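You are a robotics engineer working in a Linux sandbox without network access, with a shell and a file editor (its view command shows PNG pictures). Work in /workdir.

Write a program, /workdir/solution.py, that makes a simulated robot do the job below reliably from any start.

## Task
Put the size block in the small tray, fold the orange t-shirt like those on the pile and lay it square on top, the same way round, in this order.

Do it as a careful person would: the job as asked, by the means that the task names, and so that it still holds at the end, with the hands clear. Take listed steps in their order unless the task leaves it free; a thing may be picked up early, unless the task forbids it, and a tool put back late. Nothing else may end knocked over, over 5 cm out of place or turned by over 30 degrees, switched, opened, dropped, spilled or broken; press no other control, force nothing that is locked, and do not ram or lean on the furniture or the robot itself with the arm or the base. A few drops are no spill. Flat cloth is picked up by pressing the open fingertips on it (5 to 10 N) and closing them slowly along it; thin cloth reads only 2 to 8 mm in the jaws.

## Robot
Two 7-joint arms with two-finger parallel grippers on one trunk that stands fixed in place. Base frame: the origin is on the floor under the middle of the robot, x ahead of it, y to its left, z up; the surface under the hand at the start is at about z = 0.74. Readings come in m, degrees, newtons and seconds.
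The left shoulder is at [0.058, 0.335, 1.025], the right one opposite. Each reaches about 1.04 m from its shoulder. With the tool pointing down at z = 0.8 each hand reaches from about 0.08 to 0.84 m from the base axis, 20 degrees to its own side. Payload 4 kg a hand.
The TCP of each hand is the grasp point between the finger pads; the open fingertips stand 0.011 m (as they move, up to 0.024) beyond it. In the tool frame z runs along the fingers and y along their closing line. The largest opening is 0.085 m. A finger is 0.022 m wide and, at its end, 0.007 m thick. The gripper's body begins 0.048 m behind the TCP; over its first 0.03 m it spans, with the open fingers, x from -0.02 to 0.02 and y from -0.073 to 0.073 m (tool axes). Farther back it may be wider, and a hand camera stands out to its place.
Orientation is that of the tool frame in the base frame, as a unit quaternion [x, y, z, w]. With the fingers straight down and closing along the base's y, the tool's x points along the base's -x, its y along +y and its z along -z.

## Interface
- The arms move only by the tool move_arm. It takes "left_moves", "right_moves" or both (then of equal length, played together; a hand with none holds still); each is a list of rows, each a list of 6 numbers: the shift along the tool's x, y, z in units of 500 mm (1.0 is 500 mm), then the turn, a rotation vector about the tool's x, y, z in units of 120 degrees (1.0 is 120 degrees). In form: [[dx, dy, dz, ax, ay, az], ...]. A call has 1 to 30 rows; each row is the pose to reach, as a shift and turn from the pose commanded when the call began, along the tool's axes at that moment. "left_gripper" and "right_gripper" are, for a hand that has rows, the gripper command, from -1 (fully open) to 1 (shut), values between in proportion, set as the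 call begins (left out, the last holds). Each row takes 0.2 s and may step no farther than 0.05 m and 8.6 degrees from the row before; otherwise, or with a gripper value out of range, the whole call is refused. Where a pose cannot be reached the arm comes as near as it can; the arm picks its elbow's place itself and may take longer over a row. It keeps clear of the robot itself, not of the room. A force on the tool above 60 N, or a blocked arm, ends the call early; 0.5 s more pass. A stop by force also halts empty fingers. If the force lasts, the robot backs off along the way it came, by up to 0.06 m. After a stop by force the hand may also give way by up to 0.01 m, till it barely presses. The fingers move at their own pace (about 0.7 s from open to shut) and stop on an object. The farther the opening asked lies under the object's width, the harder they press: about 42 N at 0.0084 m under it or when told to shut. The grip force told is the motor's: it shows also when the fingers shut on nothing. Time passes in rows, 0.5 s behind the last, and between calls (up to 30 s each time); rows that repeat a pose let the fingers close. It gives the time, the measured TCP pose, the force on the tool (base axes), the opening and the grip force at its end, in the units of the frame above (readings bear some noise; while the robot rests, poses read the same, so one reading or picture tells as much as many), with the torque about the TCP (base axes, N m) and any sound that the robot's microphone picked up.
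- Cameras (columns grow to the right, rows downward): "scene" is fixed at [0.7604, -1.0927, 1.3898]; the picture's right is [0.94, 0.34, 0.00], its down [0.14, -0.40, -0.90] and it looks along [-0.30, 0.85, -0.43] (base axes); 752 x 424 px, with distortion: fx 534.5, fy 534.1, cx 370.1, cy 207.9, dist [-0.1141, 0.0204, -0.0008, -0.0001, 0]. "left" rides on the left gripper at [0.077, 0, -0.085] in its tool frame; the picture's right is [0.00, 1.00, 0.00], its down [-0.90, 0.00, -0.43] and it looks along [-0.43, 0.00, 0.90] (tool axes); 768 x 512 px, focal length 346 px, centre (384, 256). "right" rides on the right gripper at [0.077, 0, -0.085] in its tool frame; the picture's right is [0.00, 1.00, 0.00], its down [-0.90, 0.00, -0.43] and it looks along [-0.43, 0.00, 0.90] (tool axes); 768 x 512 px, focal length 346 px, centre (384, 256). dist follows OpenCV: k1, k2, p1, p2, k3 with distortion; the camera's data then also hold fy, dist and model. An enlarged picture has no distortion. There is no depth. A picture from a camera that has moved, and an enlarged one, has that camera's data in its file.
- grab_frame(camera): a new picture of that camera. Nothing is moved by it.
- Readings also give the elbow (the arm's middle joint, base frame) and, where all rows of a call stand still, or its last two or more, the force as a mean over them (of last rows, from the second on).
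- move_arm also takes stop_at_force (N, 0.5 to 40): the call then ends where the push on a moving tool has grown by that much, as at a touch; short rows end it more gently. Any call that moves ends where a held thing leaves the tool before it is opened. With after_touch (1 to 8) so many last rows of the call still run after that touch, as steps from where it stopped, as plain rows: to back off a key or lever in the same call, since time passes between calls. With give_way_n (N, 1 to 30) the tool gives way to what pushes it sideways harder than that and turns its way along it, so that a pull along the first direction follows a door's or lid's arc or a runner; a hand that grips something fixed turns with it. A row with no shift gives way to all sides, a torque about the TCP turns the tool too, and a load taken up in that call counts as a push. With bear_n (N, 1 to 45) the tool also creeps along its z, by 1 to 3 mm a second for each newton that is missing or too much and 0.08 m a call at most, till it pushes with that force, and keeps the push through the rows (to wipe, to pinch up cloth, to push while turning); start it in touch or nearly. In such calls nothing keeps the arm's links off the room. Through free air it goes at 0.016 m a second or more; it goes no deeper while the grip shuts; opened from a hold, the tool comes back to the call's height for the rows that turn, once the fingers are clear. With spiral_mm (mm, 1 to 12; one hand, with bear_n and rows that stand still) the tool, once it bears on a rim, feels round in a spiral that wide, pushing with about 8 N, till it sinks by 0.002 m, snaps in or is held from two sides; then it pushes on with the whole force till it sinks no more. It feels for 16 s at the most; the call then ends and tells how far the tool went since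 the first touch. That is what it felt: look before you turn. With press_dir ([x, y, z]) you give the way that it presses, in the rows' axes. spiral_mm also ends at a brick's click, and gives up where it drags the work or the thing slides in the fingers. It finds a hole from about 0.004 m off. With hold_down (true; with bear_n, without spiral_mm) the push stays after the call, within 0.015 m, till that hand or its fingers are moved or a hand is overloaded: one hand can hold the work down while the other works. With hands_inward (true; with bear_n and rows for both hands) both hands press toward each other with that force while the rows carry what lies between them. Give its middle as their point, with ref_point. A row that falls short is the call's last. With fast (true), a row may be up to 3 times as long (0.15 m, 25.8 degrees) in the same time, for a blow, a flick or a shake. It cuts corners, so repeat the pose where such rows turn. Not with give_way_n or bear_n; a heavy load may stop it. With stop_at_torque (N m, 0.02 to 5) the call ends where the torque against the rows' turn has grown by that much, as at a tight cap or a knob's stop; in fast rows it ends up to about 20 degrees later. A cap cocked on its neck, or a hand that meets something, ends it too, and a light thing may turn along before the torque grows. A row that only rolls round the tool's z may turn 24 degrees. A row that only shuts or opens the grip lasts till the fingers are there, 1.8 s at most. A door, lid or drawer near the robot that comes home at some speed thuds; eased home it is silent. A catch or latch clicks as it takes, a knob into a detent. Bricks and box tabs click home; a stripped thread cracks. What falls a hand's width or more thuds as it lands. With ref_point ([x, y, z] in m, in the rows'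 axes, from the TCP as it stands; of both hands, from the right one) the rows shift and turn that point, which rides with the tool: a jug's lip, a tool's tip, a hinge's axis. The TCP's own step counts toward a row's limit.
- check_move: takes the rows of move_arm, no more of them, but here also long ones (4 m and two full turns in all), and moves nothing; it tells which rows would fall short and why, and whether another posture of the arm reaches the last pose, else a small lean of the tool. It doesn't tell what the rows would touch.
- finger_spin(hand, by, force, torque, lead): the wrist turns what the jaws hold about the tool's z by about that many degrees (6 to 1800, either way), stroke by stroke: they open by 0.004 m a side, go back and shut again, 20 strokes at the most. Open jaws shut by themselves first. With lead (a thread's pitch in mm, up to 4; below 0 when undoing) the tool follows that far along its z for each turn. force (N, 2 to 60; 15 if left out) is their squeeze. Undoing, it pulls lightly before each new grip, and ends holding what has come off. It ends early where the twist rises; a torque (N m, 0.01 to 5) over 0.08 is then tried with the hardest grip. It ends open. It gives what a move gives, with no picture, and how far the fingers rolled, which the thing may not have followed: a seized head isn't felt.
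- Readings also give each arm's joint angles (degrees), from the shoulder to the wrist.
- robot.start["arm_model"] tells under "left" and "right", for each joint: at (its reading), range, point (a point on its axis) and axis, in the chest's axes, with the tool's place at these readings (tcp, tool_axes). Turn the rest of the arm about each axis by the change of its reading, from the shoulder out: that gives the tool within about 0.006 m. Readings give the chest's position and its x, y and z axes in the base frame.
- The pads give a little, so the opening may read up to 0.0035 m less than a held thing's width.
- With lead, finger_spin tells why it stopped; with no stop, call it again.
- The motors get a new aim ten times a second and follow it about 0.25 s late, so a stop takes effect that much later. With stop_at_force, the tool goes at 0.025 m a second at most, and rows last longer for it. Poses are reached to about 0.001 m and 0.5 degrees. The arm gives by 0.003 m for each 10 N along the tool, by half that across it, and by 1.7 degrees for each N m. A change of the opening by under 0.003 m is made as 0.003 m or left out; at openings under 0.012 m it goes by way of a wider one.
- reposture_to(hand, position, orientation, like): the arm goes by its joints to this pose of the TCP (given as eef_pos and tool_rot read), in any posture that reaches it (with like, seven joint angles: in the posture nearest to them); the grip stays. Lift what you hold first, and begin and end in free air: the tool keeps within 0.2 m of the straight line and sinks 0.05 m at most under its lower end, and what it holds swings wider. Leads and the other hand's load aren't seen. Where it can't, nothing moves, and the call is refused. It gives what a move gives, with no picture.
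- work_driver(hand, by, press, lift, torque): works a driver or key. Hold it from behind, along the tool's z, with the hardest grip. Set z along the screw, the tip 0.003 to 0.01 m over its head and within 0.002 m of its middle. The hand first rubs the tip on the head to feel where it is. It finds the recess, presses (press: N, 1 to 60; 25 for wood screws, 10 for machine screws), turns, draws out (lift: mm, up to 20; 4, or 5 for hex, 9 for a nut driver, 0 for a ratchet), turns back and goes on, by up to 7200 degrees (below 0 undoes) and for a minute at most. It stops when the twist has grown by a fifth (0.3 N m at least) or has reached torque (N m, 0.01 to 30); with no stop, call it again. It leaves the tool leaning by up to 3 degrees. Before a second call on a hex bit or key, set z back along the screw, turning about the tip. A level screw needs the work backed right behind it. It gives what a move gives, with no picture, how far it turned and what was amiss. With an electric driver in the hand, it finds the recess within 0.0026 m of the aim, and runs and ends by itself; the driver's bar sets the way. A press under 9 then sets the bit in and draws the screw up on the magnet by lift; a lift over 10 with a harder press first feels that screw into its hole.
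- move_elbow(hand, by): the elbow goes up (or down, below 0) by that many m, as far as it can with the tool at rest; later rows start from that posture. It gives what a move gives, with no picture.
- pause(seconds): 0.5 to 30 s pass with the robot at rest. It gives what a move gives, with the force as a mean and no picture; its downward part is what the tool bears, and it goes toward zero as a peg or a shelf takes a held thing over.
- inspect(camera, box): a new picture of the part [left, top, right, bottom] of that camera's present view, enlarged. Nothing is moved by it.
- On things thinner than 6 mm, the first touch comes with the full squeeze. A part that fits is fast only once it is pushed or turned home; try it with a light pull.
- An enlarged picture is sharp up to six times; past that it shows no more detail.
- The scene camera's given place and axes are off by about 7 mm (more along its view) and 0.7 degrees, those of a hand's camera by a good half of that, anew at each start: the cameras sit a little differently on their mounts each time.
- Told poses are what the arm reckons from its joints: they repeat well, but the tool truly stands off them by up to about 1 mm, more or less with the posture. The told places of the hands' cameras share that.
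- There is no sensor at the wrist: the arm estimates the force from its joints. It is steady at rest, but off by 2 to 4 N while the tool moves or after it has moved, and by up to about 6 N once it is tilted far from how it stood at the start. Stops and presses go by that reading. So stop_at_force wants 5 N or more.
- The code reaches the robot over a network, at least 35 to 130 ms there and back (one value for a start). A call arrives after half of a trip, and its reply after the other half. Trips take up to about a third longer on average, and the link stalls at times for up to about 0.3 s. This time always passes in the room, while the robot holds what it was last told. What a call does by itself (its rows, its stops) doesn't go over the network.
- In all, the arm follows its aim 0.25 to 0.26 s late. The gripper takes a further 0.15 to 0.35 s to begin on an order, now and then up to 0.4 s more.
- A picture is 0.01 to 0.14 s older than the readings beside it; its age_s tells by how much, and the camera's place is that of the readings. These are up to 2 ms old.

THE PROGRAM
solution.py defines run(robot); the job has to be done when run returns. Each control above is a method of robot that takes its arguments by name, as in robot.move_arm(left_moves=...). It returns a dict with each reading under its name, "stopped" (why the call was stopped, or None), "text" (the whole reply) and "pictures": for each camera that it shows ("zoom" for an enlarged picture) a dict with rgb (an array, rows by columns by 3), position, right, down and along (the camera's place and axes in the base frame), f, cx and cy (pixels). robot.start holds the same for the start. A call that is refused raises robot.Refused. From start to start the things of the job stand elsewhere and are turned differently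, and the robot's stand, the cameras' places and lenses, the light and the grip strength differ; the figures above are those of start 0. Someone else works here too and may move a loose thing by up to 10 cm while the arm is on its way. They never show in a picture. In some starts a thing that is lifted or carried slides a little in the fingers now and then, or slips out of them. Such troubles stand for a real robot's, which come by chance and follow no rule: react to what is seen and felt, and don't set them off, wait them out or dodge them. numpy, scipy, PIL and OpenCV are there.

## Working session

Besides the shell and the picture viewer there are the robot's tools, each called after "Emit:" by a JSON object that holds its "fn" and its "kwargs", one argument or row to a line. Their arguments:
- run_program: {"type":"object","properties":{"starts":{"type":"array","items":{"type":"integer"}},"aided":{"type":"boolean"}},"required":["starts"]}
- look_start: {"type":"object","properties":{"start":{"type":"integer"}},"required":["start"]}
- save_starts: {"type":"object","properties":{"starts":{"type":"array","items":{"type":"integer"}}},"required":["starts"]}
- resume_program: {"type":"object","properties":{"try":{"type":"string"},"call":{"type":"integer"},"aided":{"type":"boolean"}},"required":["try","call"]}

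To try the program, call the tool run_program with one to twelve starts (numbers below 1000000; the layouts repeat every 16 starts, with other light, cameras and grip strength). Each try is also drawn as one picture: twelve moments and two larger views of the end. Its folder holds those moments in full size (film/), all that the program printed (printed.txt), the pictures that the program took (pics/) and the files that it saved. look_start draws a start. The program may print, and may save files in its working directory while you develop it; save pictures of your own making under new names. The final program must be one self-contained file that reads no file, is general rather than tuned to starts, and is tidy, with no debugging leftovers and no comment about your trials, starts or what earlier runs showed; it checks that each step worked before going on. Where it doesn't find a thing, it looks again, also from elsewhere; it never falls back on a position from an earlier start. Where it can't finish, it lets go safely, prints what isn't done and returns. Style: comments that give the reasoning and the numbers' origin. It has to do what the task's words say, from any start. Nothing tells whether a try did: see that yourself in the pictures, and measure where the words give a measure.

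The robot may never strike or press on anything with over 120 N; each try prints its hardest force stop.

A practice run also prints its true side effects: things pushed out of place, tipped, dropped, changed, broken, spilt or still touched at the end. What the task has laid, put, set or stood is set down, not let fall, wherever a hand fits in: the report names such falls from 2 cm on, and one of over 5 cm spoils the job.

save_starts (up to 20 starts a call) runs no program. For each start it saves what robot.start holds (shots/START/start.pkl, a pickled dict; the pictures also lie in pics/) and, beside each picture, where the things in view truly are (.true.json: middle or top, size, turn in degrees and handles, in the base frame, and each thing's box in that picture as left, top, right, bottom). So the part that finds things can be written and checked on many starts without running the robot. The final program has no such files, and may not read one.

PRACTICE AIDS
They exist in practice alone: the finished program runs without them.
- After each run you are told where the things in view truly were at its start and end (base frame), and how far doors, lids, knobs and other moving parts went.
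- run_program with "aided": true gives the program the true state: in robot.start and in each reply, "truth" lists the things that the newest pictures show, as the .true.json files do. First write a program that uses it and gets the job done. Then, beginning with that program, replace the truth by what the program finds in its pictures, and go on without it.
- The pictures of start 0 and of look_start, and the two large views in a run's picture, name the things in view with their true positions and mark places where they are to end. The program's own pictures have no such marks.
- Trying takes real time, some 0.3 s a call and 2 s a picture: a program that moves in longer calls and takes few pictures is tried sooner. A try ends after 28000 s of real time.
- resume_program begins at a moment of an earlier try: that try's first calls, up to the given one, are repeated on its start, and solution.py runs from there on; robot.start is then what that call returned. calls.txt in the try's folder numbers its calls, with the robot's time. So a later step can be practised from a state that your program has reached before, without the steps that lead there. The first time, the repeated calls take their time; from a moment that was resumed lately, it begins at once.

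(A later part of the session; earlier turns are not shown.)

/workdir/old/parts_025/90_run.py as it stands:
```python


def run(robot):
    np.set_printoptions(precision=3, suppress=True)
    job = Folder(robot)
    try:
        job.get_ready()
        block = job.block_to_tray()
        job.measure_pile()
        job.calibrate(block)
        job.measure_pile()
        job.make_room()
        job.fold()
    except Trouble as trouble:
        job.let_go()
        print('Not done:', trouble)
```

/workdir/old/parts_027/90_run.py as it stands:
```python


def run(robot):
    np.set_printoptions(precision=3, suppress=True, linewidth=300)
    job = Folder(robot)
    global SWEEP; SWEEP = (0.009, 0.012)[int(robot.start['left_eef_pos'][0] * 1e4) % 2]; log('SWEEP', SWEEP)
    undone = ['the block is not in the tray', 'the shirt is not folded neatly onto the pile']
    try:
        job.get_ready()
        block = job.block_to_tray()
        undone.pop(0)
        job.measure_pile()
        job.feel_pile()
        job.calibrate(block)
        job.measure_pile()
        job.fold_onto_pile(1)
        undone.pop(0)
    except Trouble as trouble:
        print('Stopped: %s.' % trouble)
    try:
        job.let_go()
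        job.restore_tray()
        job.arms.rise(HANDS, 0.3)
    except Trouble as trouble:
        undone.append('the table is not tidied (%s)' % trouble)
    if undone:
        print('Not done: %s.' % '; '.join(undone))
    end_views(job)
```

```bash
cd /workdir; ls; wc -l parts/*; cat parts/50_shirt.py
```

```text
__pycache__
ba.py
base.py
cre.py
d1.txt
d2.txt
dry.py
ds.pkl
ds.py
endm.py
ev.py
exp.py
final.py
fv.py
geo.py
hm.py
ik.py
lastrun.sh
mk.py
mk.sh
mont.py
old
ort.py
parts
pics
rs.py
runs
sb.py
shots
show.py
smoke.py
solution.py
space.py
st.py
start0
strip.py
sv.py
t1.py
t2.py
t3.py
t4.py
t5.py
t6.py
t7.py
t8.py
t9.py
tv.py
v
zb.py
zs.py
zv.py
   27 parts/00_trace.py
  245 parts/10_motion.py
  189 parts/20_sight.py
   62 parts/30_hands.py
  347 parts/40_bench.py
  468 parts/50_shirt.py
   28 parts/90_run.py
   16 parts/x0.py
   10 parts/x1.py
   24 parts/x2.py
   30 parts/x3.py
   32 parts/x4.py
   13 parts/x4b.py
   28 parts/x5.py
   13 parts/x6.py
   19 parts/xs.py
 1551 total


# ---------------------------------------------------------------- the shirt

# Half the outline of the shirt lying flat, measured in pictures from above, as (down from the collar, aside):
# neck, collar, shoulder, sleeve with its upper and lower tip, armpit, hem.
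HALF = np.array([(0.010, 0), (0.006, 0.035), (0, 0.059), (0.014, 0.070), (0.051, 0.152), (0.092, 0.2135), (0.142, 0.271),
                 (0.230, 0.2025), (0.219, 0.17), (0.483, 0.175), (0.483, 0)])
SHAPE = np.vstack([HALF, HALF[-2:0:-1] * [1, -1]])
EDGE = np.vstack([np.linspace(a, b, 1 + int(np.linalg.norm(b - a) / 0.01), endpoint=False)
                  for a, b in zip(SHAPE, np.roll(SHAPE, -1, axis=0))])
# The body alone, with the hem as narrow as it gets when it has hung; and the room in which a sleeve may lie.
BODY = np.array([(0.012, 0.06), (0.055, 0.15), (0.219, 0.165), (0.483, 0.16)])
BODY = np.vstack([BODY, BODY[::-1] * [1, -1]])
SLEEVE = np.array([(0.04, 0.14), (0.12, 0.28), (0.2, 0.28), (0.27, 0.22), (0.27, 0.14)])
# The neck with one shoulder and its sleeve, and some points of the chest beside them.
WING = EDGE[(EDGE[:, 0] < 0.225) & (EDGE[:, 1] > -0.075) & ((EDGE[:, 0] < 0.1) | (EDGE[:, 1] > 0.215))]
CHEST = np.array(list(itertools.product((0.05, 0.1, 0.15), np.linspace(-0.06, 0.1, 5))))
SHOULDER_GRIP = np.array([0.066, 0.164])  # 8 mm inside the edge, at the sleeve's seam.
SLOPE = 33.0  # Of the edge there, in degrees.
LENGTH = HALF[-1, 0]


class Shirt:
    """What a survey shows of the shirt: its patch on the map and what is seen of its print."""

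    def __init__(self, mask, marks):
        self.mask, self.field, self.edge = mask, outside(mask), outline(mask)
        # The table can pass for the print along the outline, where the cameras disagree.
        self.marks = GRID[marks & (self.field < -0.015)]
        self.front_up = len(self.marks) * CELL ** 2 > 0.0001

    def tip(self, direction, among=None):
        """The middle of that part of the outline which lies farthest in a direction."""
        edge = self.edge if among is None else self.edge[among]
        if not len(edge):
            raise Trouble('a corner of the shirt was not found')
        depth = edge @ unit(direction)
        close = (depth > depth.max() - 0.003) & (np.linalg.norm(edge - edge[depth.argmax()], axis=1) < 0.03)
        return edge[close].mean(0)

    def inside(self, tip, depth):
        """The point that far from a tip of the outline, toward the cloth around it."""
        return tip + depth * unit(GRID[self.mask & (np.linalg.norm(GRID - tip, axis=-1) < 0.05)].mean(0) - tip)

    def misfit(self, poses, side):
        """How badly the wing of that side fits for poses (x, y, bearing of the way down), in m."""
        along = way(poses[:, 2]).T[:, None]
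        aside = along[..., ::-1] * [-side, side]

        def depths(local):
            return sample(self.field, poses[:, None, :2] + local[:, :1] * along + local[:, 1:] * aside)

        return np.abs(depths(WING)).clip(0, 0.015).mean(1) + depths(CHEST).clip(0, 0.015).mean(1)

    def wing(self):
        """The shirt's frame (at the collar, bearing toward the hem) that fits the neck and one sleeve best; its misfit and that side."""
        poses, scale = np.array([(*(p - 0.01 * way(a)), a) for p in self.edge[::3] for a in range(0, 360, 4)]), [1, 1, 400]
        fits = [(optimize.minimize(lambda q: self.misfit(q[None] * scale, side)[0], start, method='Nelder-Mead',
                                   options={'initial_simplex': start + 0.005 * np.eye(4, 3), 'xatol': 3e-4, 'fatol': 1e-5}), side)
                for side in (1, -1) for start in poses[np.argsort(self.misfit(poses, side))[:5]] / scale]
        best, side = min(fits, key=lambda fit: fit[0].fun)
        return Box(best.x[:2], wrap(400 * best.x[2])), best.fun, side

    def shoulders(self, pose, free=(1, -1)):
        """Where to pinch the shoulder of each side (1, -1); None if one doesn't lie at the outline.

        A sleeve that doesn't lie free may cover its seam, so that shoulder is taken 3 cm nearer to the neck.
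        """
        points = {}
        for side in (1, -1):
            aim = pose.place((SHOULDER_GRIP if side in free else np.array([0.037, 0.132])) * [1, side])
            edge = self.edge[np.linalg.norm(self.edge - aim, axis=1).argmin()]
            if np.linalg.norm(edge - aim) > 0.03:
                return None
            points[side] = self.inside(edge, 0.008)
        return points

    def sleeve_turned(self, pose, side):
        """Whether that sleeve lies turned over: 10 cm down from the collar, a flat one reaches out to 22 cm."""
        down, aside = pose.local(self.edge).T
        return (side * aside[np.abs(down - 0.1) < 0.01]).max(initial=0) < 0.195

    def corners(self):
        """Tips worth lifting the shirt by, the best first.

        The best are right angles between long sides, as the hem has them. Those along the near side don't
        count: that is the fold by which the shirt was laid. Then come the tips that stand out farthest.
        """
        points = cv2.approxPolyDP(self.edge.astype(np.float32), 0.012, True)[:, 0].astype(float)
        turn = np.sign(cv2.contourArea(points.astype(np.float32), oriented=True))
        square = []
        for a, b, c in zip(np.roll(points, 1, axis=0), points, np.roll(points, -1, axis=0)):
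            shorter = min(np.linalg.norm(b - a), np.linalg.norm(c - b))
            if shorter > 0.07 and 62 < turn * wrap(bearing(c - b) - bearing(b - a)) < 118 and b[0] > self.edge[:, 0].min() + 0.11:
                square.append((shorter, b))
        tips, middle = [b for _, b in sorted(square, key=lambda s: -s[0])], GRID[self.mask].mean(0)
        for tip in self.edge[np.argsort(-np.linalg.norm(self.edge - middle, axis=1))]:
            if len(tips) < 4 and all(np.linalg.norm(tip - other) > 0.08 for other in tips):
                tips.append(tip)
        return tips

    def spread(self):
        """The frame that fits the whole outline best, and how much (m^2) is missing from the body or lies outside the shape."""
        def depths(q):
            return sample(self.field, Box(q[:2], 400 * q[2]).place(EDGE))

        # The flat shirt's centre of area lies 0.235 m down from the collar.
        starts = [[*(GRID[self.mask].mean(0) - 0.235 * way(a)), a / 400] for a in range(0, 360, 10)]
        best = optimize.least_squares(depths, min(starts, key=lambda q: np.abs(depths(q)).mean()), loss='cauchy', f_scale=0.005).x
        pose = Box(best[:2], wrap(400 * best[2]))
        room = filled(pose.place(SHAPE)) | filled(pose.place(SLEEVE)) | filled(pose.place(SLEEVE * [1, -1]))
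        return pose, area(grown(filled(pose.place(BODY)), -0.012) & ~self.mask) + area(~grown(room, 0.015) & self.mask)


def holding(box, spots, height, leans, least=0):
    """Poses of both hands, side by side with their jaws closing along the box, whose fingertips are at its spots.

    They roll forward about the line between them as far as the reach needs, by `least` degrees or more.
    """
    def poses(roll):
        frames = {h: rolled(frame(box.angle - 90 * SIDE[h], leans[h]), -box.axes[1], roll) for h in HANDS}
        return {h: (at(box.place(spots[h]), height) - 0.02 * R[:, 2], R) for h, R in frames.items()}

    return min(map(poses, np.arange(least, 91, 3)), key=lambda pair: max(0, *(strain(h, *pair[h]) for h in HANDS)))


def through(pairs):
    """The paths of both hands through pairs of poses."""
    return {h: [pair[h] for pair in pairs] for h in HANDS}


class Folder(Bench):
    """Spreads the shirt on its face with the collar toward the robot, folds it and lays it on the pile."""

    @property
    def collar_x(self):
        """Where the collar is to lie: at the near edge, for the hem to be in reach, but clear of the trunk."""
        return max(self.near + 0.03, 0.25)

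    def shirt_in(self, views, height=0.004):
        mask = merged(views, 'orange', height, hidden=(self.pile.corners(0.012), self.pile_top))
        mask = largest(mask & filled(self.table.corners(0.03)), 0.012)
        return None if mask is None else Shirt(mask, np.any([v.plan('white', height) & v.plan('clear', height) for v in views], axis=0))

    def find_shirt(self, height=0.004, ahead=0.2):
        for views in itertools.chain([self.survey(self.lane, ahead)], self.sweep(0.2)):
            shirt = self.shirt_in(views, height)
            if shirt:
                return shirt
        raise Trouble('the shirt was not found')

    def grasp_tip(self, shirt, skip):
        """The left hand pinches the best tip that it can reach, after skipping so many."""
        tips = [(tip, shirt.inside(tip, 0.02)) for tip in shirt.corners()]
        tips = [(tip, xy) for tip, xy in tips if any(stances('left', xy, np.arange(0, 360, 15)))]
        if not tips:
            raise Trouble('the shirt is out of reach')
        tip, xy = tips[skip % len(tips)]
        R = frame(*stance('left', xy, bearing(xy - tip) + 90))
        log('tip', tip, skip)
        self.arms.move({'right': [self.stand_by('right')], 'left': [(at(xy, 0.22), R)]})
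        pinch(self.arms, {'left': (xy, R)})

    def lay_by_trail(self):
        """Lets the shirt hang from the left hand and draws it out on the table; the right takes the tip that trails.

        That tip hung lowest: it is a sleeve or a corner of the hem. Held by two such corners and drawn over
        the table, the shirt lies folded just once, along the line between them.
        """
        arms = self.arms
        x, R = max(self.near + 0.2, 0.46), frame(-90, 20)
        # The longest line across the shirt measures 0.56 m. Flatter than 45 degrees, the way down doesn't pile it up.
        carry(arms, {'left': [(at(arms.pos('left'), 0.25), None), (at([x, self.lane - 0.2], 0.6), R)]}, speed=0.3, soft=True, rest=3)
        carry(arms, {'left': [(at([x, self.lane + 0.33], 0.16), R)]}, speed=0.25)
        arms.move({'right': [camera_pose([x - 0.08, self.lane - 0.12], 0.45)]}, jaws={'right': OPEN}, rest=1)
        shirt = self.shirt_in([self.view('right')])
        if not shirt:
            raise Trouble('the trailing tip was not seen')
        tip = shirt.tip([0, -1])
        xy = shirt.inside(tip, 0.018)
        grips = {'left': (-90, 20), 'right': stance('right', xy, 90)}
        log('TRAIL', tip, truth(arms) and truth(arms)['own_corners'])
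        pinch(arms, {'right': (xy, frame(*grips['right']))})
        self.lay(grips, np.linalg.norm(arms.pos('left') - arms.pos('right')), 0.38, taut=True)

    def lay(self, grips, span, hang, goal=90, beyond=0.06, twists=(0, 0), taut=False):
        """Lifts the shirt, held by both hands with those (head, lean), till it hangs free, and draws it onto the table.

        span: between the hands; hang: of the cloth below them; beyond: how far it will reach past them;
        goal: bearing from the right hand to the left, 90 to draw it toward the robot, 0 or 180 to draw it sideways;
        twists: inward turn of each hand while the shirt hangs, and when it comes down; taut: feel for the span.
        """
        arms = self.arms
        start, gap = (arms.pos('left') + arms.pos('right'))[:2] / 2, arms.pos('left') - arms.pos('right')
        line, half = 90 + wrap(bearing(gap) - 90), span / 2
        if goal == 90:
            end, away = np.array([self.collar_x + beyond, self.lane]), way(0)
            # The hands stay 7 cm from the wall.
            run = min(hang + 0.05, self.near + 2 * self.table.half[0] - 0.07 - end[0])
        else:
            # The far hand is highest on its own side.
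            away, run = way(90 if goal == 0 else -90), hang + 0.05
            end = np.array([self.collar_x + 0.22, self.lane]) - (0.24 - beyond) * away
        # Cameras that face each other need a lean to stay apart; the others would lean the wrists together.
        leans = {h: np.clip(lean, 15, 45) * (abs(wrap(head - line - 90 - 90 * SIDE[h])) < 90) for h, (head, lean) in grips.items()}
        hanging, lying = twists

        def both(*stops):
            """stops: (middle between the hands, height, share of the turn, twist)"""
            return {h: [(at(middle + SIDE[h] * half * way(line + share * (goal - line)), height),
                         frame(head + share * (goal - line - SIDE[h] * twist), lean + share * (leans[h] - lean)))
                        for middle, height, share, twist in stops] for h, (head, lean) in grips.items()}

        def rising(*shares):
            return [(start + s * (end + 0.28 * away - start), 0.2 + s * (hang - 0.14), s, hanging) for s in shares]

        top = end + run * away, hang + 0.055, 1, hanging
        lift = start, max(0.11, *(arms.pos(h)[2] - TABLE for h in HANDS)), 0, hanging
        if taut:
            carry(arms, both(lift, *rising(0.5, 1)), speed=0.3, soft=True)
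            half += 0.06
            arms.move(both(*rising(1)), speed=0.05, stop_at_force=5)
            half = np.linalg.norm(arms.pos('left') - arms.pos('right')) / 2 - 0.012
            log('  taut', span, 2 * half, arms.state['left_force'], arms.state['right_force'])
            carry(arms, both(*rising(1), top), speed=0.25, soft=True, rest=1)
        else:
            carry(arms, both(lift, *rising(0.25, 0.5, 0.75, 1), top), speed=0.3, soft=True, rest=2)
        # Down at 45 degrees, the cloth is laid as fast as it is drawn.
        carry(arms, both((end + 0.3 * away, 0.3, 1, hanging), (end + 0.18 * away, 0.18, 1, lying),
                         (end + 0.025 * away, 0.033, 1, lying), (end, 0.028, 1, lying)), speed=0.2)
        release(arms, HANDS)

    def lay_by_shoulders(self, shoulders, front_up):
        """Lifts the shirt by its shoulders and draws it onto the table, on its face and with the collar toward the robot.

        Where that would cross the arms, it is given a quarter turn first, and the hands change shoulders next time.
        """
        # The side of the shirt that goes to the left hand, and the bearing of the line from the right hand to the left.
        mirror = -1 if front_up else 1
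        line, goal = 90 + wrap(bearing(shoulders[mirror] - shoulders[-mirror]) - 90), 90
        # The hand at the far shoulder gets past the other hand only on its own side of the lane.
        own_side = (line - 90) * (shoulders[1][1] + shoulders[-1][1] - 2 * self.lane) < 0
< truncated lines 313-317 >
... that will lie uppermost, so that they don't get under it.
        twists = np.array([10, 50]) * (1 if goal == 90 else -1) - mirror * SLOPE
        grips = {h: stance(h, points[h], line - SIDE[h] * mirror * SLOPE, turn=goal - line - SIDE[h] * twists[1]) for h in HANDS}
        log('shoulders', points, line, goal, grips, twists)
        pinch(self.arms, {h: (points[h], frame(*grips[h])) for h in HANDS})
        span = min(2 * SHOULDER_GRIP[1], np.linalg.norm(points['left'] - points['right']) + 0.01) - 0.006
        self.lay(grips, span, LENGTH - SHOULDER_GRIP[0], goal, SHOULDER_GRIP[0], twists)

    def open_sleeve(self, pose, hand):
        """Strokes the sleeve next to that hand outward. Left turned over on the back, it would be a lump on the crease."""
        # The fingertips lead, and so get under the sleeve; upright fingers would drag the shirt along.
        R = frame(pose.angle - 90 * SIDE[hand], -22)

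        def spot(down, aside, height):
            # The pile and the tray begin LANE from the middle; the hand takes 3.5 cm.
            x, y = pose.point(down, aside * SIDE[hand])
            y = np.clip(y, self.lane - LANE + 0.035, self.lane + LANE - 0.035)
            return at([x, y], height) - TIPS * R[:, 2], R

        # The wrist leans across the lane, so the other hand makes way first.
        self.arms.move({OTHER[hand]: [self.stand_by(OTHER[hand])]})
        self.arms.move({hand: [spot(0.18, 0.075, 0.09)]}, jaws={hand: JAWS})
        # The fingers' lowest corners pass 7 mm above the table: over the body's two layers, but not over a third.
        self.arms.move({hand: [spot(0.18, 0.075, 0.011)]}, speed=0.2)
        self.arms.move({hand: [spot(0.18, 0.14, 0.011), spot(0.175, 0.18, 0.02), spot(0.155, 0.25, 0.02),
                               spot(0.15, 0.265, 0.12)]}, speed=0.12)

    def spread_out(self, looks=15):
        """Works the shirt until it lies flat on its face in the lane. Returns its frame."""
        size, stuck, by_shoulders, strokes = 0.0, 0, 0, 0
        for left in reversed(range(looks)):
            shirt = self.find_shirt()
            pose, amiss = shirt.spread()
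            wing, misfit, side = shirt.wing()
            # While the shirt comes down the same size, another tip is tried each time.
            stuck, size = (stuck + 1) * (abs(area(shirt.mask) - size) < 0.004), area(shirt.mask)
            log('SHIRT area %.3f front %d wing %.4f amiss %.4f' % (size, len(shirt.marks), misfit, amiss), 'pose', pose.centre, round(pose.angle, 1), 'span', pose.local(shirt.edge)[:, 1].max().round(3), pose.local(shirt.edge)[:, 1].min().round(3), 'truth', truth(self.arms) and truth(self.arms)['own_corners'])
            placed = abs(pose.angle) < 12 and np.abs(pose.centre - [self.collar_x, self.lane]).max() < 0.055
            # 20 cm^2 is a corner of 6 cm turned over.
            flat = placed and amiss < 0.002 and not shirt.front_up
            turned = [h for h in HANDS if flat and shirt.sleeve_turned(pose, SIDE[h])]
            # A stroke may spoil the lie, so none is made without the looks left to mend that.
            if flat and (not turned or strokes == 2 or left < 4):
                return pose
            strokes = strokes + 1 if flat else 0
            # A sleeve that lies free fits within 4 mm, and other outlines are off by more.
            shoulders = shirt.shoulders(pose) if amiss < 0.012 else shirt.shoulders(wing, [side]) if misfit < 0.004 else None
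            # A fold that is pinched with the shoulder stays in, however often the shirt is laid that way.
            by_shoulders = by_shoulders + (1 if placed else 0.5) if shoulders and not flat and by_shoulders < 2.5 else 0
            try:
                if flat:
                    log('SMOOTH', turned)
                    for hand in turned:
                        self.open_sleeve(pose, hand)
                elif by_shoulders:
                    self.lay_by_shoulders(shoulders, shirt.front_up)
                else:
                    self.grasp_tip(shirt, stuck)
                    self.lay_by_trail()
            except Trouble as trouble:
                self.recover(trouble)
        raise Trouble('the shirt could not be spread out')

    def fold_side(self, pose, hand):
        """Folds the side next to that hand onto the back: it takes the hem's corner, the other hand the sleeve."""
        arms, other, side, shirt = self.arms, OTHER[hand], SIDE[hand], self.find_shirt()
        local = pose.local(shirt.edge) * [1, side]
        down, out = pose.axes[0], side * pose.axes[1]
        # This finds the end of the sleeve's upper edge, or where that curls away: from there to the neck there is no slack.
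        tip = shirt.tip(out - 0.7 * down, local[:, 0] < 0.16)
        corner = shirt.tip(out + down, local[:, 0] > 0.35)
        points = {hand: corner - 0.02 * down - 0.008 * out, other: tip + 0.01 * down - 0.012 * out}
        # The hand that reaches across comes in at a slant. The fold mirrors that slant, so the hand turns with it.
        grips = {hand: stance(hand, points[hand], pose.angle),
                 other: next(stances(other, points[other], pose.angle + side * np.array([20, 30, 40, 10]), least=35), None)}
        if not grips[other]:
            raise Trouble('the sleeve is out of reach')
        turns = {hand: 0.0, other: np.clip(-2 * (grips[other][0] - pose.angle), -45, 45)}
        log('side', hand, 'tip', pose.local(tip), 'corner', pose.local(corner), grips, turns)
        arms.move({hand: [(at(points[hand], 0.2), frame(*grips[hand]))]})
        pinch(arms, {h: (points[h], frame(*grips[h])) for h in HANDS})
        # The shoulders are made a little narrower: their folds open by some mm when the shirt is lifted.
        creases, paths = {hand: self.pile.half[1] - 0.001, other: self.pile.half[1] - 0.003}, {h: [] for h in HANDS}
        for share, h in itertools.product(np.linspace(0, 1, 7)[1:], HANDS):
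            radius, angle = (points[h] - pose.centre) @ out - creases[h], np.pi * share
            lean = grips[h][1] + (share * (15 - grips[h][1]) if h == other else 0)
            # The arc is flattened, so that it never lifts the fold itself.
            paths[h].append((at(points[h] - radius * (1 - np.cos(angle)) * out, TIPS + 0.75 * radius * np.sin(angle) + 0.012 * share),
                             frame(grips[h][0] + share * turns[h], lean)))
        carry(arms, paths, speed=0.2)
        release(arms, HANDS)
        arms.move({other: [(at([pose.centre[0] + 0.15, self.lane - 0.14 * side], 0.3), frame(0, 20))]})
        edge = ((self.find_shirt(0.007).edge - pose.centre) @ out).max()
        log('CREASE', hand, edge - self.pile.half[1])
        if abs(edge - self.pile.half[1]) > 0.02:
            raise Trouble('a side of the shirt did not fold as aimed')

    def fold_collar(self, angle):
        """Carries the shoulders over to the hem, which turns the front up. The shirt's sides are folded in."""
        shirt = self.find_shirt(0.007)
        arms, strip = self.arms, Box.fit(shirt.mask).facing(angle)
        local, half = strip.local(shirt.edge), strip.half[1] - 0.025
        hem = local[np.abs(local[:, 1]) < 0.04, 0].max()
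        spots = {h: np.array([local[np.abs(local[:, 1] - SIDE[h] * half) < 0.01, 0].min() + 0.023, SIDE[h] * half]) for h in HANDS}
        # The lean keeps the cameras apart, which face each other.
        leans = {h: next(stances(h, strip.place(spots[h]), [strip.angle - 90 * SIDE[h]], least=25), (0, 25))[1] for h in HANDS}
        log('STRIP', strip.centre, strip.angle, 2 * strip.half, 'out', strip.distance(shirt.edge).max(), hem, spots, leans)
        pinch(arms, {h: (p[:2], R) for h, (p, R) in holding(strip, spots, 0.004, leans).items()}, jaws=0.05, thick=0.008)
        # The front is to be as long as the pile, which leaves the hem 3 cm short of the collar.
        fold, pairs = (spots['left'][0] + spots['right'][0]) / 4 + (hem - 0.008) / 2, []
        for share in np.linspace(0, 1, 9)[1:]:
            moved = {h: (fold - (fold - along) * np.cos(np.pi * share), aside) for h, (along, aside) in spots.items()}
            height = 0.004 + 0.65 * (hem - fold) * np.sin(np.pi * share) + 0.026 * share
            # The roll keeps the grippers off the wall.
            pairs.append(holding(strip, moved, height, {h: leans[h] + share * (25 - leans[h]) for h in HANDS}, 15 * share))
        carry(arms, through(pairs), speed=0.2)
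        release(arms, HANDS)

    def find_bundle(self, angle, strict):
        """The rectangle around the folded shirt, with its bearing toward the collar. strict: it has to be neat."""
        shirt = self.find_shirt(0.018, 0.3)
        fit = Box.fit(shirt.mask).facing(angle)
        local = fit.local(shirt.edge)
        low, high = local.min(0), local.max(0)
        log('BUNDLE', fit.centre, fit.angle, 'fit', 2 * fit.half, 'extent', high - low, 'out', low + fit.half, high - fit.half, 'fill %.3f' % (area(shirt.mask) / np.prod(high - low)), 'print', len(shirt.marks), len(shirt.marks) and fit.local(shirt.marks.mean(0)) - [low[0], 0], 'truth', truth(self.arms))
        # A neat fold may be off by 2.5 cm in size and stick out by 1.5 cm; the outline's extremes read a little more.
        if strict and (np.abs(high - low - 2 * self.pile.half).max() > 0.028 or max(high[1], -low[1]) > fit.half[1] + 0.016):
            raise Trouble('the folded shirt has not the size of the pile')
        # The print lies on the middle line, like the collar; 35 of its 44 cm^2 have to show.
        if strict and (len(shirt.marks) * CELL ** 2 < 0.0035 or abs(fit.local(shirt.marks.mean(0))[1]) > 0.016):
            raise Trouble('the front of the shirt is not in the middle')
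        return Box(fit.point((low[0] + high[0]) / 2), fit.angle, [(high[0] - low[0]) / 2, fit.half[1]])

    def lay_on_pile(self, angle, strict):
        """Lifts the folded shirt by its fold, sets its collar end on the pile's and draws it down over the pile."""
        self.measure_pile()
        arms, pile, top, bundle = self.arms, self.pile, self.pile_top, self.find_bundle(angle, strict)
        fold, hang = 0.012 - bundle.half[0], 2 * bundle.half[0]

        def both(*stops):
            """stops: (Box, place along it, height). The left hand leans far, since it has to reach across to the pile."""
            return through([holding(box, {h: (along, (bundle.half[1] - 0.03) * SIDE[h]) for h in HANDS}, height, {'left': 45, 'right': 10})
                            for box, along, height in stops])

        pinch(arms, {h: (p[:2], R) for h, [(p, R)] in both((bundle, fold, 0.004)).items()}, jaws=0.055, thick=0.012)
        clear, collar = top + hang + 0.03, pile.half[0] - 0.006
        carry(arms, both((bundle, fold + 0.04, 0.1), (bundle, fold + 0.13, 0.22), (bundle, fold + 0.13, clear)), speed=0.2)
        carry(arms, both((pile, 0.0, clear), (pile, collar, clear)), speed=0.2, soft=True, rest=2)
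        snap(arms)
        # The fold ends 2 cm beyond the fingers, at the pile's edge.
        carry(arms, both((pile, collar, top + hang - 0.012), (pile, collar - 0.06, top + hang - 0.06), (pile, 0.0, top + 0.115),
                         (pile, 0.038 - pile.half[0], top + 0.035), (pile, 0.02 - pile.half[0], top + 0.025)), speed=0.15)
        release(arms, HANDS, 0.04)

    def pat_down(self):
        """Pats the shirt on the pile with the open fingers, along its sides, where the folds stand up."""
        arms, top = self.arms, self.pile_top
        arms.rise(HANDS, top + 0.15)
        arms.move({'left': [self.stand_by('left')]})
        R = frame(self.pile.angle + 90, 10)
        arms.move({'right': [(at(self.pile.centre, top + 0.12), R)]}, jaws={'right': OPEN})
        for aside in (0.08, 0.04, -0.04, -0.08):
            # Wide open, the fingers are 9 cm apart and end 13 mm under the TCP. They press the twelve layers to 12 mm.
            arms.move({'right': [(at(self.pile.point(along, aside), top + 0.013 + z), R)
                                 for along in (-0.058, -0.028, 0.002, 0.032) for z in (0.042, 0.012, 0.012, 0.042)]}, speed=0.06)

    def lies_square(self):
        """Whether, from above, nothing stands out from the pile and the print lies in its middle."""
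        pile, view = self.pile, self.look_down(self.pile.centre - [0.05, 0], 0.5)
        # The shirt's edges stand 12 mm above the pile, its top 22 mm.
        mask = largest(view.plan('orange', self.pile_top + 0.012) & view.plan('clear', self.pile_top + 0.012), 0.01)
        marks = GRID[view.plan('white', self.pile_top + 0.022) & (pile.distance(GRID) < -0.01)]
        log('END', len(marks), len(marks) and pile.local(marks.mean(0)), pile.local(outline(mask)).min(0) + pile.half, pile.local(outline(mask)).max(0) - pile.half, truth(self.arms))
        if mask is None or len(marks) * CELL ** 2 < 0.0026:
            return False
        return pile.distance(outline(mask)).max() < 0.018 and np.abs(pile.local(marks.mean(0)) + [0.01, 0]).max() < 0.02

    def take_off_pile(self):
        """Brings the shirt back to the table, unless it lies there."""
        if not self.shirt_in(self.survey(self.lane)):
            xy = self.pile.point(0.0, 0.07)
            R = frame(*stance('right', xy, bearing(xy - SHOULDER['right'][:2])))
            self.arms.move({'left': [self.stand_by('left')]})
            pinch(self.arms, {'right': (xy, R)}, thick=0.02, ground=self.pile_top)
            carry(self.arms, {'right': [(at(xy, 0.5), R)]}, speed=0.2)
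            self.let_go()
        self.measure_pile()

    def again(self, step, *arguments):
        """Does a step, with up to two more looks and tries where its pinch takes nothing."""
        for _ in range(2):
            try:
                return step(*arguments)
            except Missed as trouble:
                self.recover(trouble)
        return step(*arguments)

    def fold_onto_pile(self, rounds=4):
        """Folds the shirt and lays it on the pile; where a step fails, it begins again from the spreading."""
        for count in range(1, rounds + 1):
            try:
                if count > 1:
                    self.take_off_pile()
                self.make_room()
                pose = self.spread_out()
                for hand in HANDS:
                    self.again(self.fold_side, pose, hand)
                # The tray is back in its place, and the block is in it, before the last fold is made.
                self.restore_tray(self.find_shirt(0.007).edge)
                self.block_to_tray()
                self.again(self.fold_collar, pose.angle)
                self.again(self.lay_on_pile, pose.angle, count < rounds)
                log('LAID', truth(self.arms))
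                self.pat_down()
                if self.lies_square():
                    return
                raise Trouble('the shirt does not lie square on the pile')
            except Trouble as trouble:
                if count == rounds:
                    raise
                self.recover(trouble)
```

```bash
cd /workdir; cat parts/90_run.py; cat mk.sh strip.py
```

```text
def run(robot):
    np.set_printoptions(precision=3, suppress=True, linewidth=300)
    job = Folder(robot)
    undone = ['the block is not in the tray', 'the shirt is not folded neatly onto the pile']
    try:
        job.get_ready()
        block = job.block_to_tray()
        undone.pop(0)
        # The pile is measured anew once its height and the cameras' mounts are known.
        job.measure_pile()
        job.feel_pile()
        job.calibrate(block)
        job.measure_pile()
        job.fold_onto_pile()
        undone.pop(0)
    except Trouble as trouble:
        print('Stopped: %s.' % trouble)
    try:
        job.let_go()
        job.restore_tray()
        job.arms.rise(HANDS, 0.3)
    except Trouble as trouble:
        undone.append('the table is not tidied (%s)' % trouble)
    if undone:
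        print('Not done: %s.' % '; '.join(undone))
    end_views(job)
cat parts/00_trace.py parts/[1-8]*.py parts/${1:-90_run}.py > solution.py; python -m py_compile solution.py
"""writes the final solution.py from the parts"""
import glob,re
s=''.join(open(f).read() for f in sorted(glob.glob('parts/[1-9]*.py')))
s='\n'.join(l for l in s.split('\n') if not re.match(r'\s*(log|trace|snap|end_views|np\.set_printoptions)\(',l))
open('final.py','w').write(s)
```

```bash
cd /workdir; cat parts/10_motion.py parts/30_hands.py; sed -n 205,222p parts/50_shirt.py
```

```text
"""Puts the size block in the tray, then folds the orange t-shirt and lays it on the pile.

All places are measured in the pictures of the hands' cameras. The steps, each checked before the next:

1. The block is set in the tray. Where the tray stands in the shirt's way, it is slid aside and later back.
2. The shirt is lifted and drawn over the table, first by two tips and then by its shoulders, until it
   lies flat on its face with the collar toward the robot.
3. Both sides are folded onto the back, to the pile's width, and the shoulders are carried over to the hem.
4. The folded shirt is lifted by its fold, laid on the pile with the collar on the pile's, and patted flat.

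Lengths are in m and angles in degrees; heights count from the table, bearings from the base's x toward its y.
"""
import contextlib
import itertools

import cv2
import numpy as np
from scipy import ndimage, optimize
from scipy.spatial.transform import Rotation


# ---------------------------------------------------------------- the arms

HANDS = ('left', 'right')
SIDE = {'left': 1.0, 'right': -1.0}
OTHER = {'left': 'right', 'right': 'left'}
UP = np.array([0.0, 0.0, 1.0])
# From the robot's description: the table's z, the widest opening, the shoulders, the camera in the tool's frame.
TABLE = 0.74
OPEN = 0.085
SHOULDER = {h: np.array([0.058, 0.335 * SIDE[h], 1.025]) for h in HANDS}
CAMERA = np.array([0.077, 0.0, -0.085])
# From the arm's model: shoulder to elbow, elbow to wrist, wrist to TCP; and the span from shoulder to wrist
# that the elbow's range allows, with some 2 cm to spare.
UPPER_ARM, FOREARM, WRIST = 0.421, 0.3145, 0.3095
REACH = (0.262, 0.71)
# Joint angles with the elbow up and out and the last joint far from its ends, and the heads that the left
# hand can turn to from there. The right hand's are mirrored.
POSTURE = [-24, 26, -96, 75, 46, 97, -61]
HEADS = (-150, 100)


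class Trouble(Exception):
    """A step that did not work or cannot be done."""


def unit(v):
    return np.asarray(v, float) / max(np.linalg.norm(v), 1e-9)


def way(angle):
    return np.array([np.cos(np.radians(angle)), np.sin(np.radians(angle))])


def bearing(v):
    return float(np.degrees(np.arctan2(v[1], v[0])))


def wrap(angle, period=360.0):
    return (angle + period / 2) % period - period / 2


def at(xy, height):
    return np.array([xy[0], xy[1], TABLE + height])


def frame(head=0.0, lean=0.0):
    """A hand that points down, with its camera toward the bearing `head` and its fingertips tipped that way by `lean`."""
    return Rotation.from_euler('ZY', [head, -lean], degrees=True).as_matrix() @ np.diag([1.0, -1.0, -1.0])


def strain(hand, p, R):
    """Above 0 where the wrist would be too far from the shoulder, too near to it, or bent too sharply."""
    arm = p - WRIST * R[:, 2] - SHOULDER[hand]
    span = np.linalg.norm(arm)
    along = arm / span
    lift = unit(UP - along[2] * along)
    sag = np.arccos(np.clip((span ** 2 + FOREARM ** 2 - UPPER_ARM ** 2) / (2 * span * FOREARM), -1, 1))
    forearm = along * np.cos(sag) - lift * np.sin(sag)
    bend = np.arccos(np.clip(forearm @ R[:, 2], -1, 1))
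    return max(span - REACH[1], REACH[0] - span, 0.3 * (bend - np.radians(100)))


def eased(hand, p, R):
    """R, tipped away from the shoulder or toward it as far as the arm needs to get to p."""
    if strain(hand, p, R) <= 0:
        return R
    ray = unit(p - SHOULDER[hand])
    turn = unit(np.cross(R[:, 2], ray))
    cramped = np.linalg.norm(p - WRIST * R[:, 2] - SHOULDER[hand]) < REACH[0]
    turn *= -0.7 if cramped else np.arccos(np.clip(R[:, 2] @ ray, -1, 1))
    low, high = 0.0, 0.9
    for _ in range(9):
        mid = (low + high) / 2
        strained = strain(hand, p, Rotation.from_rotvec(turn * mid).as_matrix() @ R) > 0
        low, high = (mid, high) if strained else (low, mid)
    return Rotation.from_rotvec(turn * high).as_matrix() @ R


def apart(A, B):
    """The angle between two orientations."""
    return np.degrees(np.arccos(np.clip((np.sum(A * B) - 1) / 2, -1, 1)))


def between(a, b, share):
    """The pose that lies that share of the way from a to b."""
    turn = Rotation.from_matrix(a[1].T @ b[1]).as_rotvec()
    return a[0] + share * (b[0] - a[0]), a[1] @ Rotation.from_rotvec(share * turn).as_matrix()


def rolled(R, axis, angle):
    """R, turned about a level axis."""
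    return Rotation.from_rotvec(np.radians(angle) * np.r_[axis, 0.0]).as_matrix() @ R


def gripper(opening):
    """The command for that opening."""
    return float(np.clip(1 - 2 * opening / OPEN, -1, 1))


class Arms:
    """Moves the hands through poses (position, rotation matrix) in the base frame, and keeps the newest readings."""

    def __init__(self, robot):
        self.robot = robot
        self.state = dict(robot.start)

    def call(self, control, **arguments):
        try:
            self.state.update(getattr(self.robot, control)(**arguments))
        except self.robot.Refused as refusal:
            raise Trouble('the robot refused a call: %s' % refusal) from refusal

    def pos(self, hand):
        return np.array(self.state[hand + '_eef_pos'], float)

    def rot(self, hand):
        return Rotation.from_quat(self.state[hand + '_tool_rot']).as_matrix()

    def width(self, hand):
        return self.state[hand + '_width']

    def holds(self, hand):
        """The grip force shows on nothing too, so the jaws also have to stand apart."""
        return self.width(hand) > 0.0007 and self.state[hand + '_gripper_force'] > 5

    def swing_out(self, hand):
        """Keeps the elbow swung outward by 30 to 80 degrees about the line from shoulder to wrist.

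        Left to itself it wanders inward; the upper arm then circles the vertical and winds joint 1 to its end.
        """
        along = unit(self.pos(hand) - WRIST * self.rot(hand)[:, 2] - SHOULDER[hand])
        top = unit(UP - along[2] * along)
        elbow = self.state[hand + '_elbow'] - SHOULDER[hand]
        up, out = elbow @ top, SIDE[hand] * elbow @ np.cross(top, along)
        swing = np.degrees(np.arctan2(out, up))
        height = self.pos(hand)[2] - TABLE
        if (swing < 3 or self.state[hand + '_joint angles'][1] < 0) and height > 0.3:
            self.repose(hand, self.pos(hand), self.rot(hand))
        # Just above the table it may stay lower: raising it would bring the forearm into line with the tool.
        elif swing > 0 and not 30 < swing < (80 if height > 0.13 else 95) and height > 0.09:
            by = (np.hypot(up, out) * np.cos(np.radians(50)) - up) * top[2]
            with contextlib.suppress(Trouble):
                self.call('move_elbow', hand=hand, by=float(np.sign(by) * max(abs(by), 0.02)))
            trace(self, 'elbow %.3f' % by)

    def play(self, rows, jaws, **options):
        """One call of move_arm, whose rows count in 0.5 m and 120 degrees. Tells whether it ran to its end."""
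        for hand, poses in rows.items():
            p0, R0 = self.pos(hand), self.rot(hand)
            options[hand + '_moves'] = [
                np.r_[R0.T @ (p - p0) / 0.5, Rotation.from_matrix(R0.T @ R).as_rotvec(degrees=True) / 120].tolist()
                for p, R in poses]
            if jaws and hand in jaws:
                options[hand + '_gripper'] = gripper(jaws[hand])
        self.call('move_arm', **options)
        trace(self, 'move %d rows' % len(poses))
        return not self.state['stopped'] and 'short by' not in self.state['text']

    def refine(self, paths):
        """The paths, from where the hands are, in equally many steps of at most 6 mm and 1.5 degrees."""
        now = {h: (self.pos(h), self.rot(h)) for h in paths}
        fine = {h: [now[h]] for h in paths}
        for stop in zip(*paths.values()):
            goal = {h: (p, now[h][1] if R is None else R) for h, (p, R) in zip(paths, stop)}
            steps = 1 + int(max(max(np.linalg.norm(goal[h][0] - now[h][0]) / 0.006, apart(goal[h][1], now[h][1]) / 1.5)
                                for h in paths))
            share = np.arange(1, steps + 1)[:, None] / steps
            for h in paths:
                turn = Rotation.from_matrix(now[h][1].T @ goal[h][1]).as_rotvec()
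                poses = zip(now[h][0] + share * (goal[h][0] - now[h][0]),
                            now[h][1] @ Rotation.from_rotvec(share * turn).as_matrix())
                fine[h] += [(p, eased(h, p, R)) for p, R in poses]
            now = goal
        return fine

    def move(self, paths, speed=0.5, jaws=None, rest=0, soft=False, **options):
        """Takes the hands along their paths, in step. Tells whether they got to the end.

        paths: {hand: [(p, R or None to keep it), ...]}; speed: in m/s; jaws: {hand: opening};
        rest: rows of standing still at the end; soft: start and end slowly, so that a load doesn't swing.
        """
        for hand in paths:
            if not self.holds(hand):
                self.swing_out(hand)
        fine = self.refine(paths)
        # A row takes 0.2 s. It may go 0.05 m and 8.6 degrees, and three times as far when fast.
        fast = speed > 0.22
        step, swing = 0.2 * speed, 20.0 if fast else 6.5
        cost = np.cumsum(np.max([[0.0] + [max(np.linalg.norm(b[0] - a[0]) / step, apart(a[1], b[1]) / swing)
                                          for a, b in zip(f, f[1:])] for f in fine.values()], axis=0))
        count = max(1, int(np.ceil(cost[-1] * (1.5 if soft else 1))))
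        share = np.arange(1, count + 1) / count
        if soft:
            share = share - 0.5 * np.sin(2 * np.pi * share) / (2 * np.pi)
        index = np.arange(len(cost))
        picks = np.interp(np.r_[share, np.ones(rest)] * cost[-1], cost + 1e-9 * index, index)
        rows = {h: [between(f[int(k)], f[min(int(k) + 1, len(f) - 1)], k % 1) for k in picks] for h, f in fine.items()}
        if fast:
            options['fast'] = True
        return all(self.play({h: rows[h][first:first + 30] for h in paths}, jaws, **options)
                   for first in range(0, len(picks), 30))

    def hold(self, hands, rows=1, jaws=None, **options):
        """Keeps the hands where they are, for the fingers to move or to press."""
        for hand in hands:
            options[hand + '_moves'] = [[0.0] * 6] * rows
            if jaws is not None:
                options[hand + '_gripper'] = gripper(jaws)
        self.call('move_arm', **options)
        trace(self, 'hold %s' % jaws)

    def rise(self, hands, height=0.16):
        """Lifts those of the hands that are low straight up, over everything on the table."""
        low = [h for h in hands if self.pos(h)[2] < TABLE + height - 0.03]
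        if low:
            self.move({h: [(at(self.pos(h), height), None)] for h in low})

    def repose(self, hand, p, R):
        """Goes to a pose in the posture nearest to POSTURE, if the arm can."""
        like = POSTURE[:6] + [POSTURE[6] - SIDE[hand] * wrap(bearing(R[:, 1]) + 90)]
        with contextlib.suppress(Trouble):
            self.call('reposture_to', hand=hand, position=p.tolist(),
                      orientation=Rotation.from_matrix(R).as_quat().tolist(), like=like)
        trace(self, 'repose')


# ---------------------------------------------------------------- handling cloth

TIPS = 0.024  # The fingertips stand this far beyond the TCP when the jaws are half open or less.
JAWS = 0.04


class Missed(Trouble):
    """A pinch that took nothing, and so left the cloth as it lay."""


def stances(hand, xy, heads, least=20, turn=0.0):
    """Those heads from which the hand gets to xy and can go on to turn so far, each with the lean that it needs.

    The lean of 20 degrees brings the camera in over the fingers, away from the wall and the other hand.
    """
    for head in wrap(np.asarray(heads, float)):
        if all(HEADS[0] <= a * SIDE[hand] <= HEADS[1] for a in (head, head + turn)):
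            for lean in [*range(least, 65, 5), *range(least - 5, -1, -5)]:
                if strain(hand, at(xy, TIPS), frame(head, lean)) <= 0:
                    yield head, lean
                    break


def stance(hand, xy, edge, turn=0.0):
    """(head, lean) for a pinch at xy whose jaws close as squarely as they can across an edge of that bearing."""
    found = list(stances(hand, xy, edge + np.arange(0, 360, 7.5), turn=turn))
    if not found:
        raise Trouble('a place on the table is out of reach')
    return min(found, key=lambda s: abs(wrap(s[0] - edge, 180)) + 0.7 * abs(s[1] - 20) + 0.05 * abs(s[0] + 60 * SIDE[hand]))


def pinch(arms, grips, jaws=JAWS, thick=0.004, ground=0.0):
    """Presses the open fingertips on the cloth with 7 N and shuts them along it. grips: {hand: (xy, R)}"""
    arms.move({h: [(at(xy, ground + 0.11), R)] for h, (xy, R) in grips.items()}, jaws=dict.fromkeys(grips, jaws))
    if not arms.move({h: [(at(xy, ground + thick + TIPS + 0.003), R)] for h, (xy, R) in grips.items()}, speed=0.2):
        raise Trouble('the hands did not get to the cloth')
    press = unit(sum(R.T @ -UP for _, R in grips.values())).tolist()
    arms.hold(grips, rows=5, bear_n=7, press_dir=press)
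    arms.hold(grips, jaws=0.0, bear_n=7, press_dir=press)
    if empty(arms, grips):
        raise Missed('a pinch took no cloth')


def empty(arms, hands):
    """Cloth reads 2 mm or more in the jaws, and empty jaws next to nothing."""
    return any(arms.width(h) < 0.001 for h in hands)


def carry(arms, paths, **options):
    """Moves hands that hold something; a call ends by itself where it slips out."""
    if not arms.move(paths, **options):
        raise Trouble('a move was cut short (%s)' % (arms.state['stopped'] or 'out of reach'))
    if empty(arms, paths):
        raise Trouble('the load slipped out of the fingers')


def release(arms, hands, jaws=0.025):
    """Opens just enough to let go, so that the fingers don't spread the cloth, and draws them out upward."""
    arms.hold(hands, jaws=jaws)
    arms.move({h: [(arms.pos(h) + 0.07 * UP, None)] for h in hands}, speed=0.2)
        # Cameras that face each other need a lean to stay apart; the others would lean the wrists together.
        leans = {h: np.clip(lean, 15, 45) * (abs(wrap(head - line - 90 - 90 * SIDE[h])) < 90) for h, (head, lean) in grips.items()}
        hanging, lying = twists

        def both(*stops):
            """stops: (middle between the hands, height, share of the turn, twist)"""
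            return {h: [(at(middle + SIDE[h] * half * way(line + share * (goal - line)), height),
                         frame(head + share * (goal - line - SIDE[h] * twist), lean + share * (leans[h] - lean)))
                        for middle, height, share, twist in stops] for h, (head, lean) in grips.items()}

        def rising(*shares):
            return [(start + s * (end + 0.28 * away - start), 0.2 + s * (hang - 0.14), s, hanging) for s in shares]

        top = end + run * away, hang + 0.055, 1, hanging
        lift = start, max(0.11, *(arms.pos(h)[2] - TABLE for h in HANDS)), 0, hanging
        if taut:
            carry(arms, both(lift, *rising(0.5, 1)), speed=0.3, soft=True)
            half += 0.06
```

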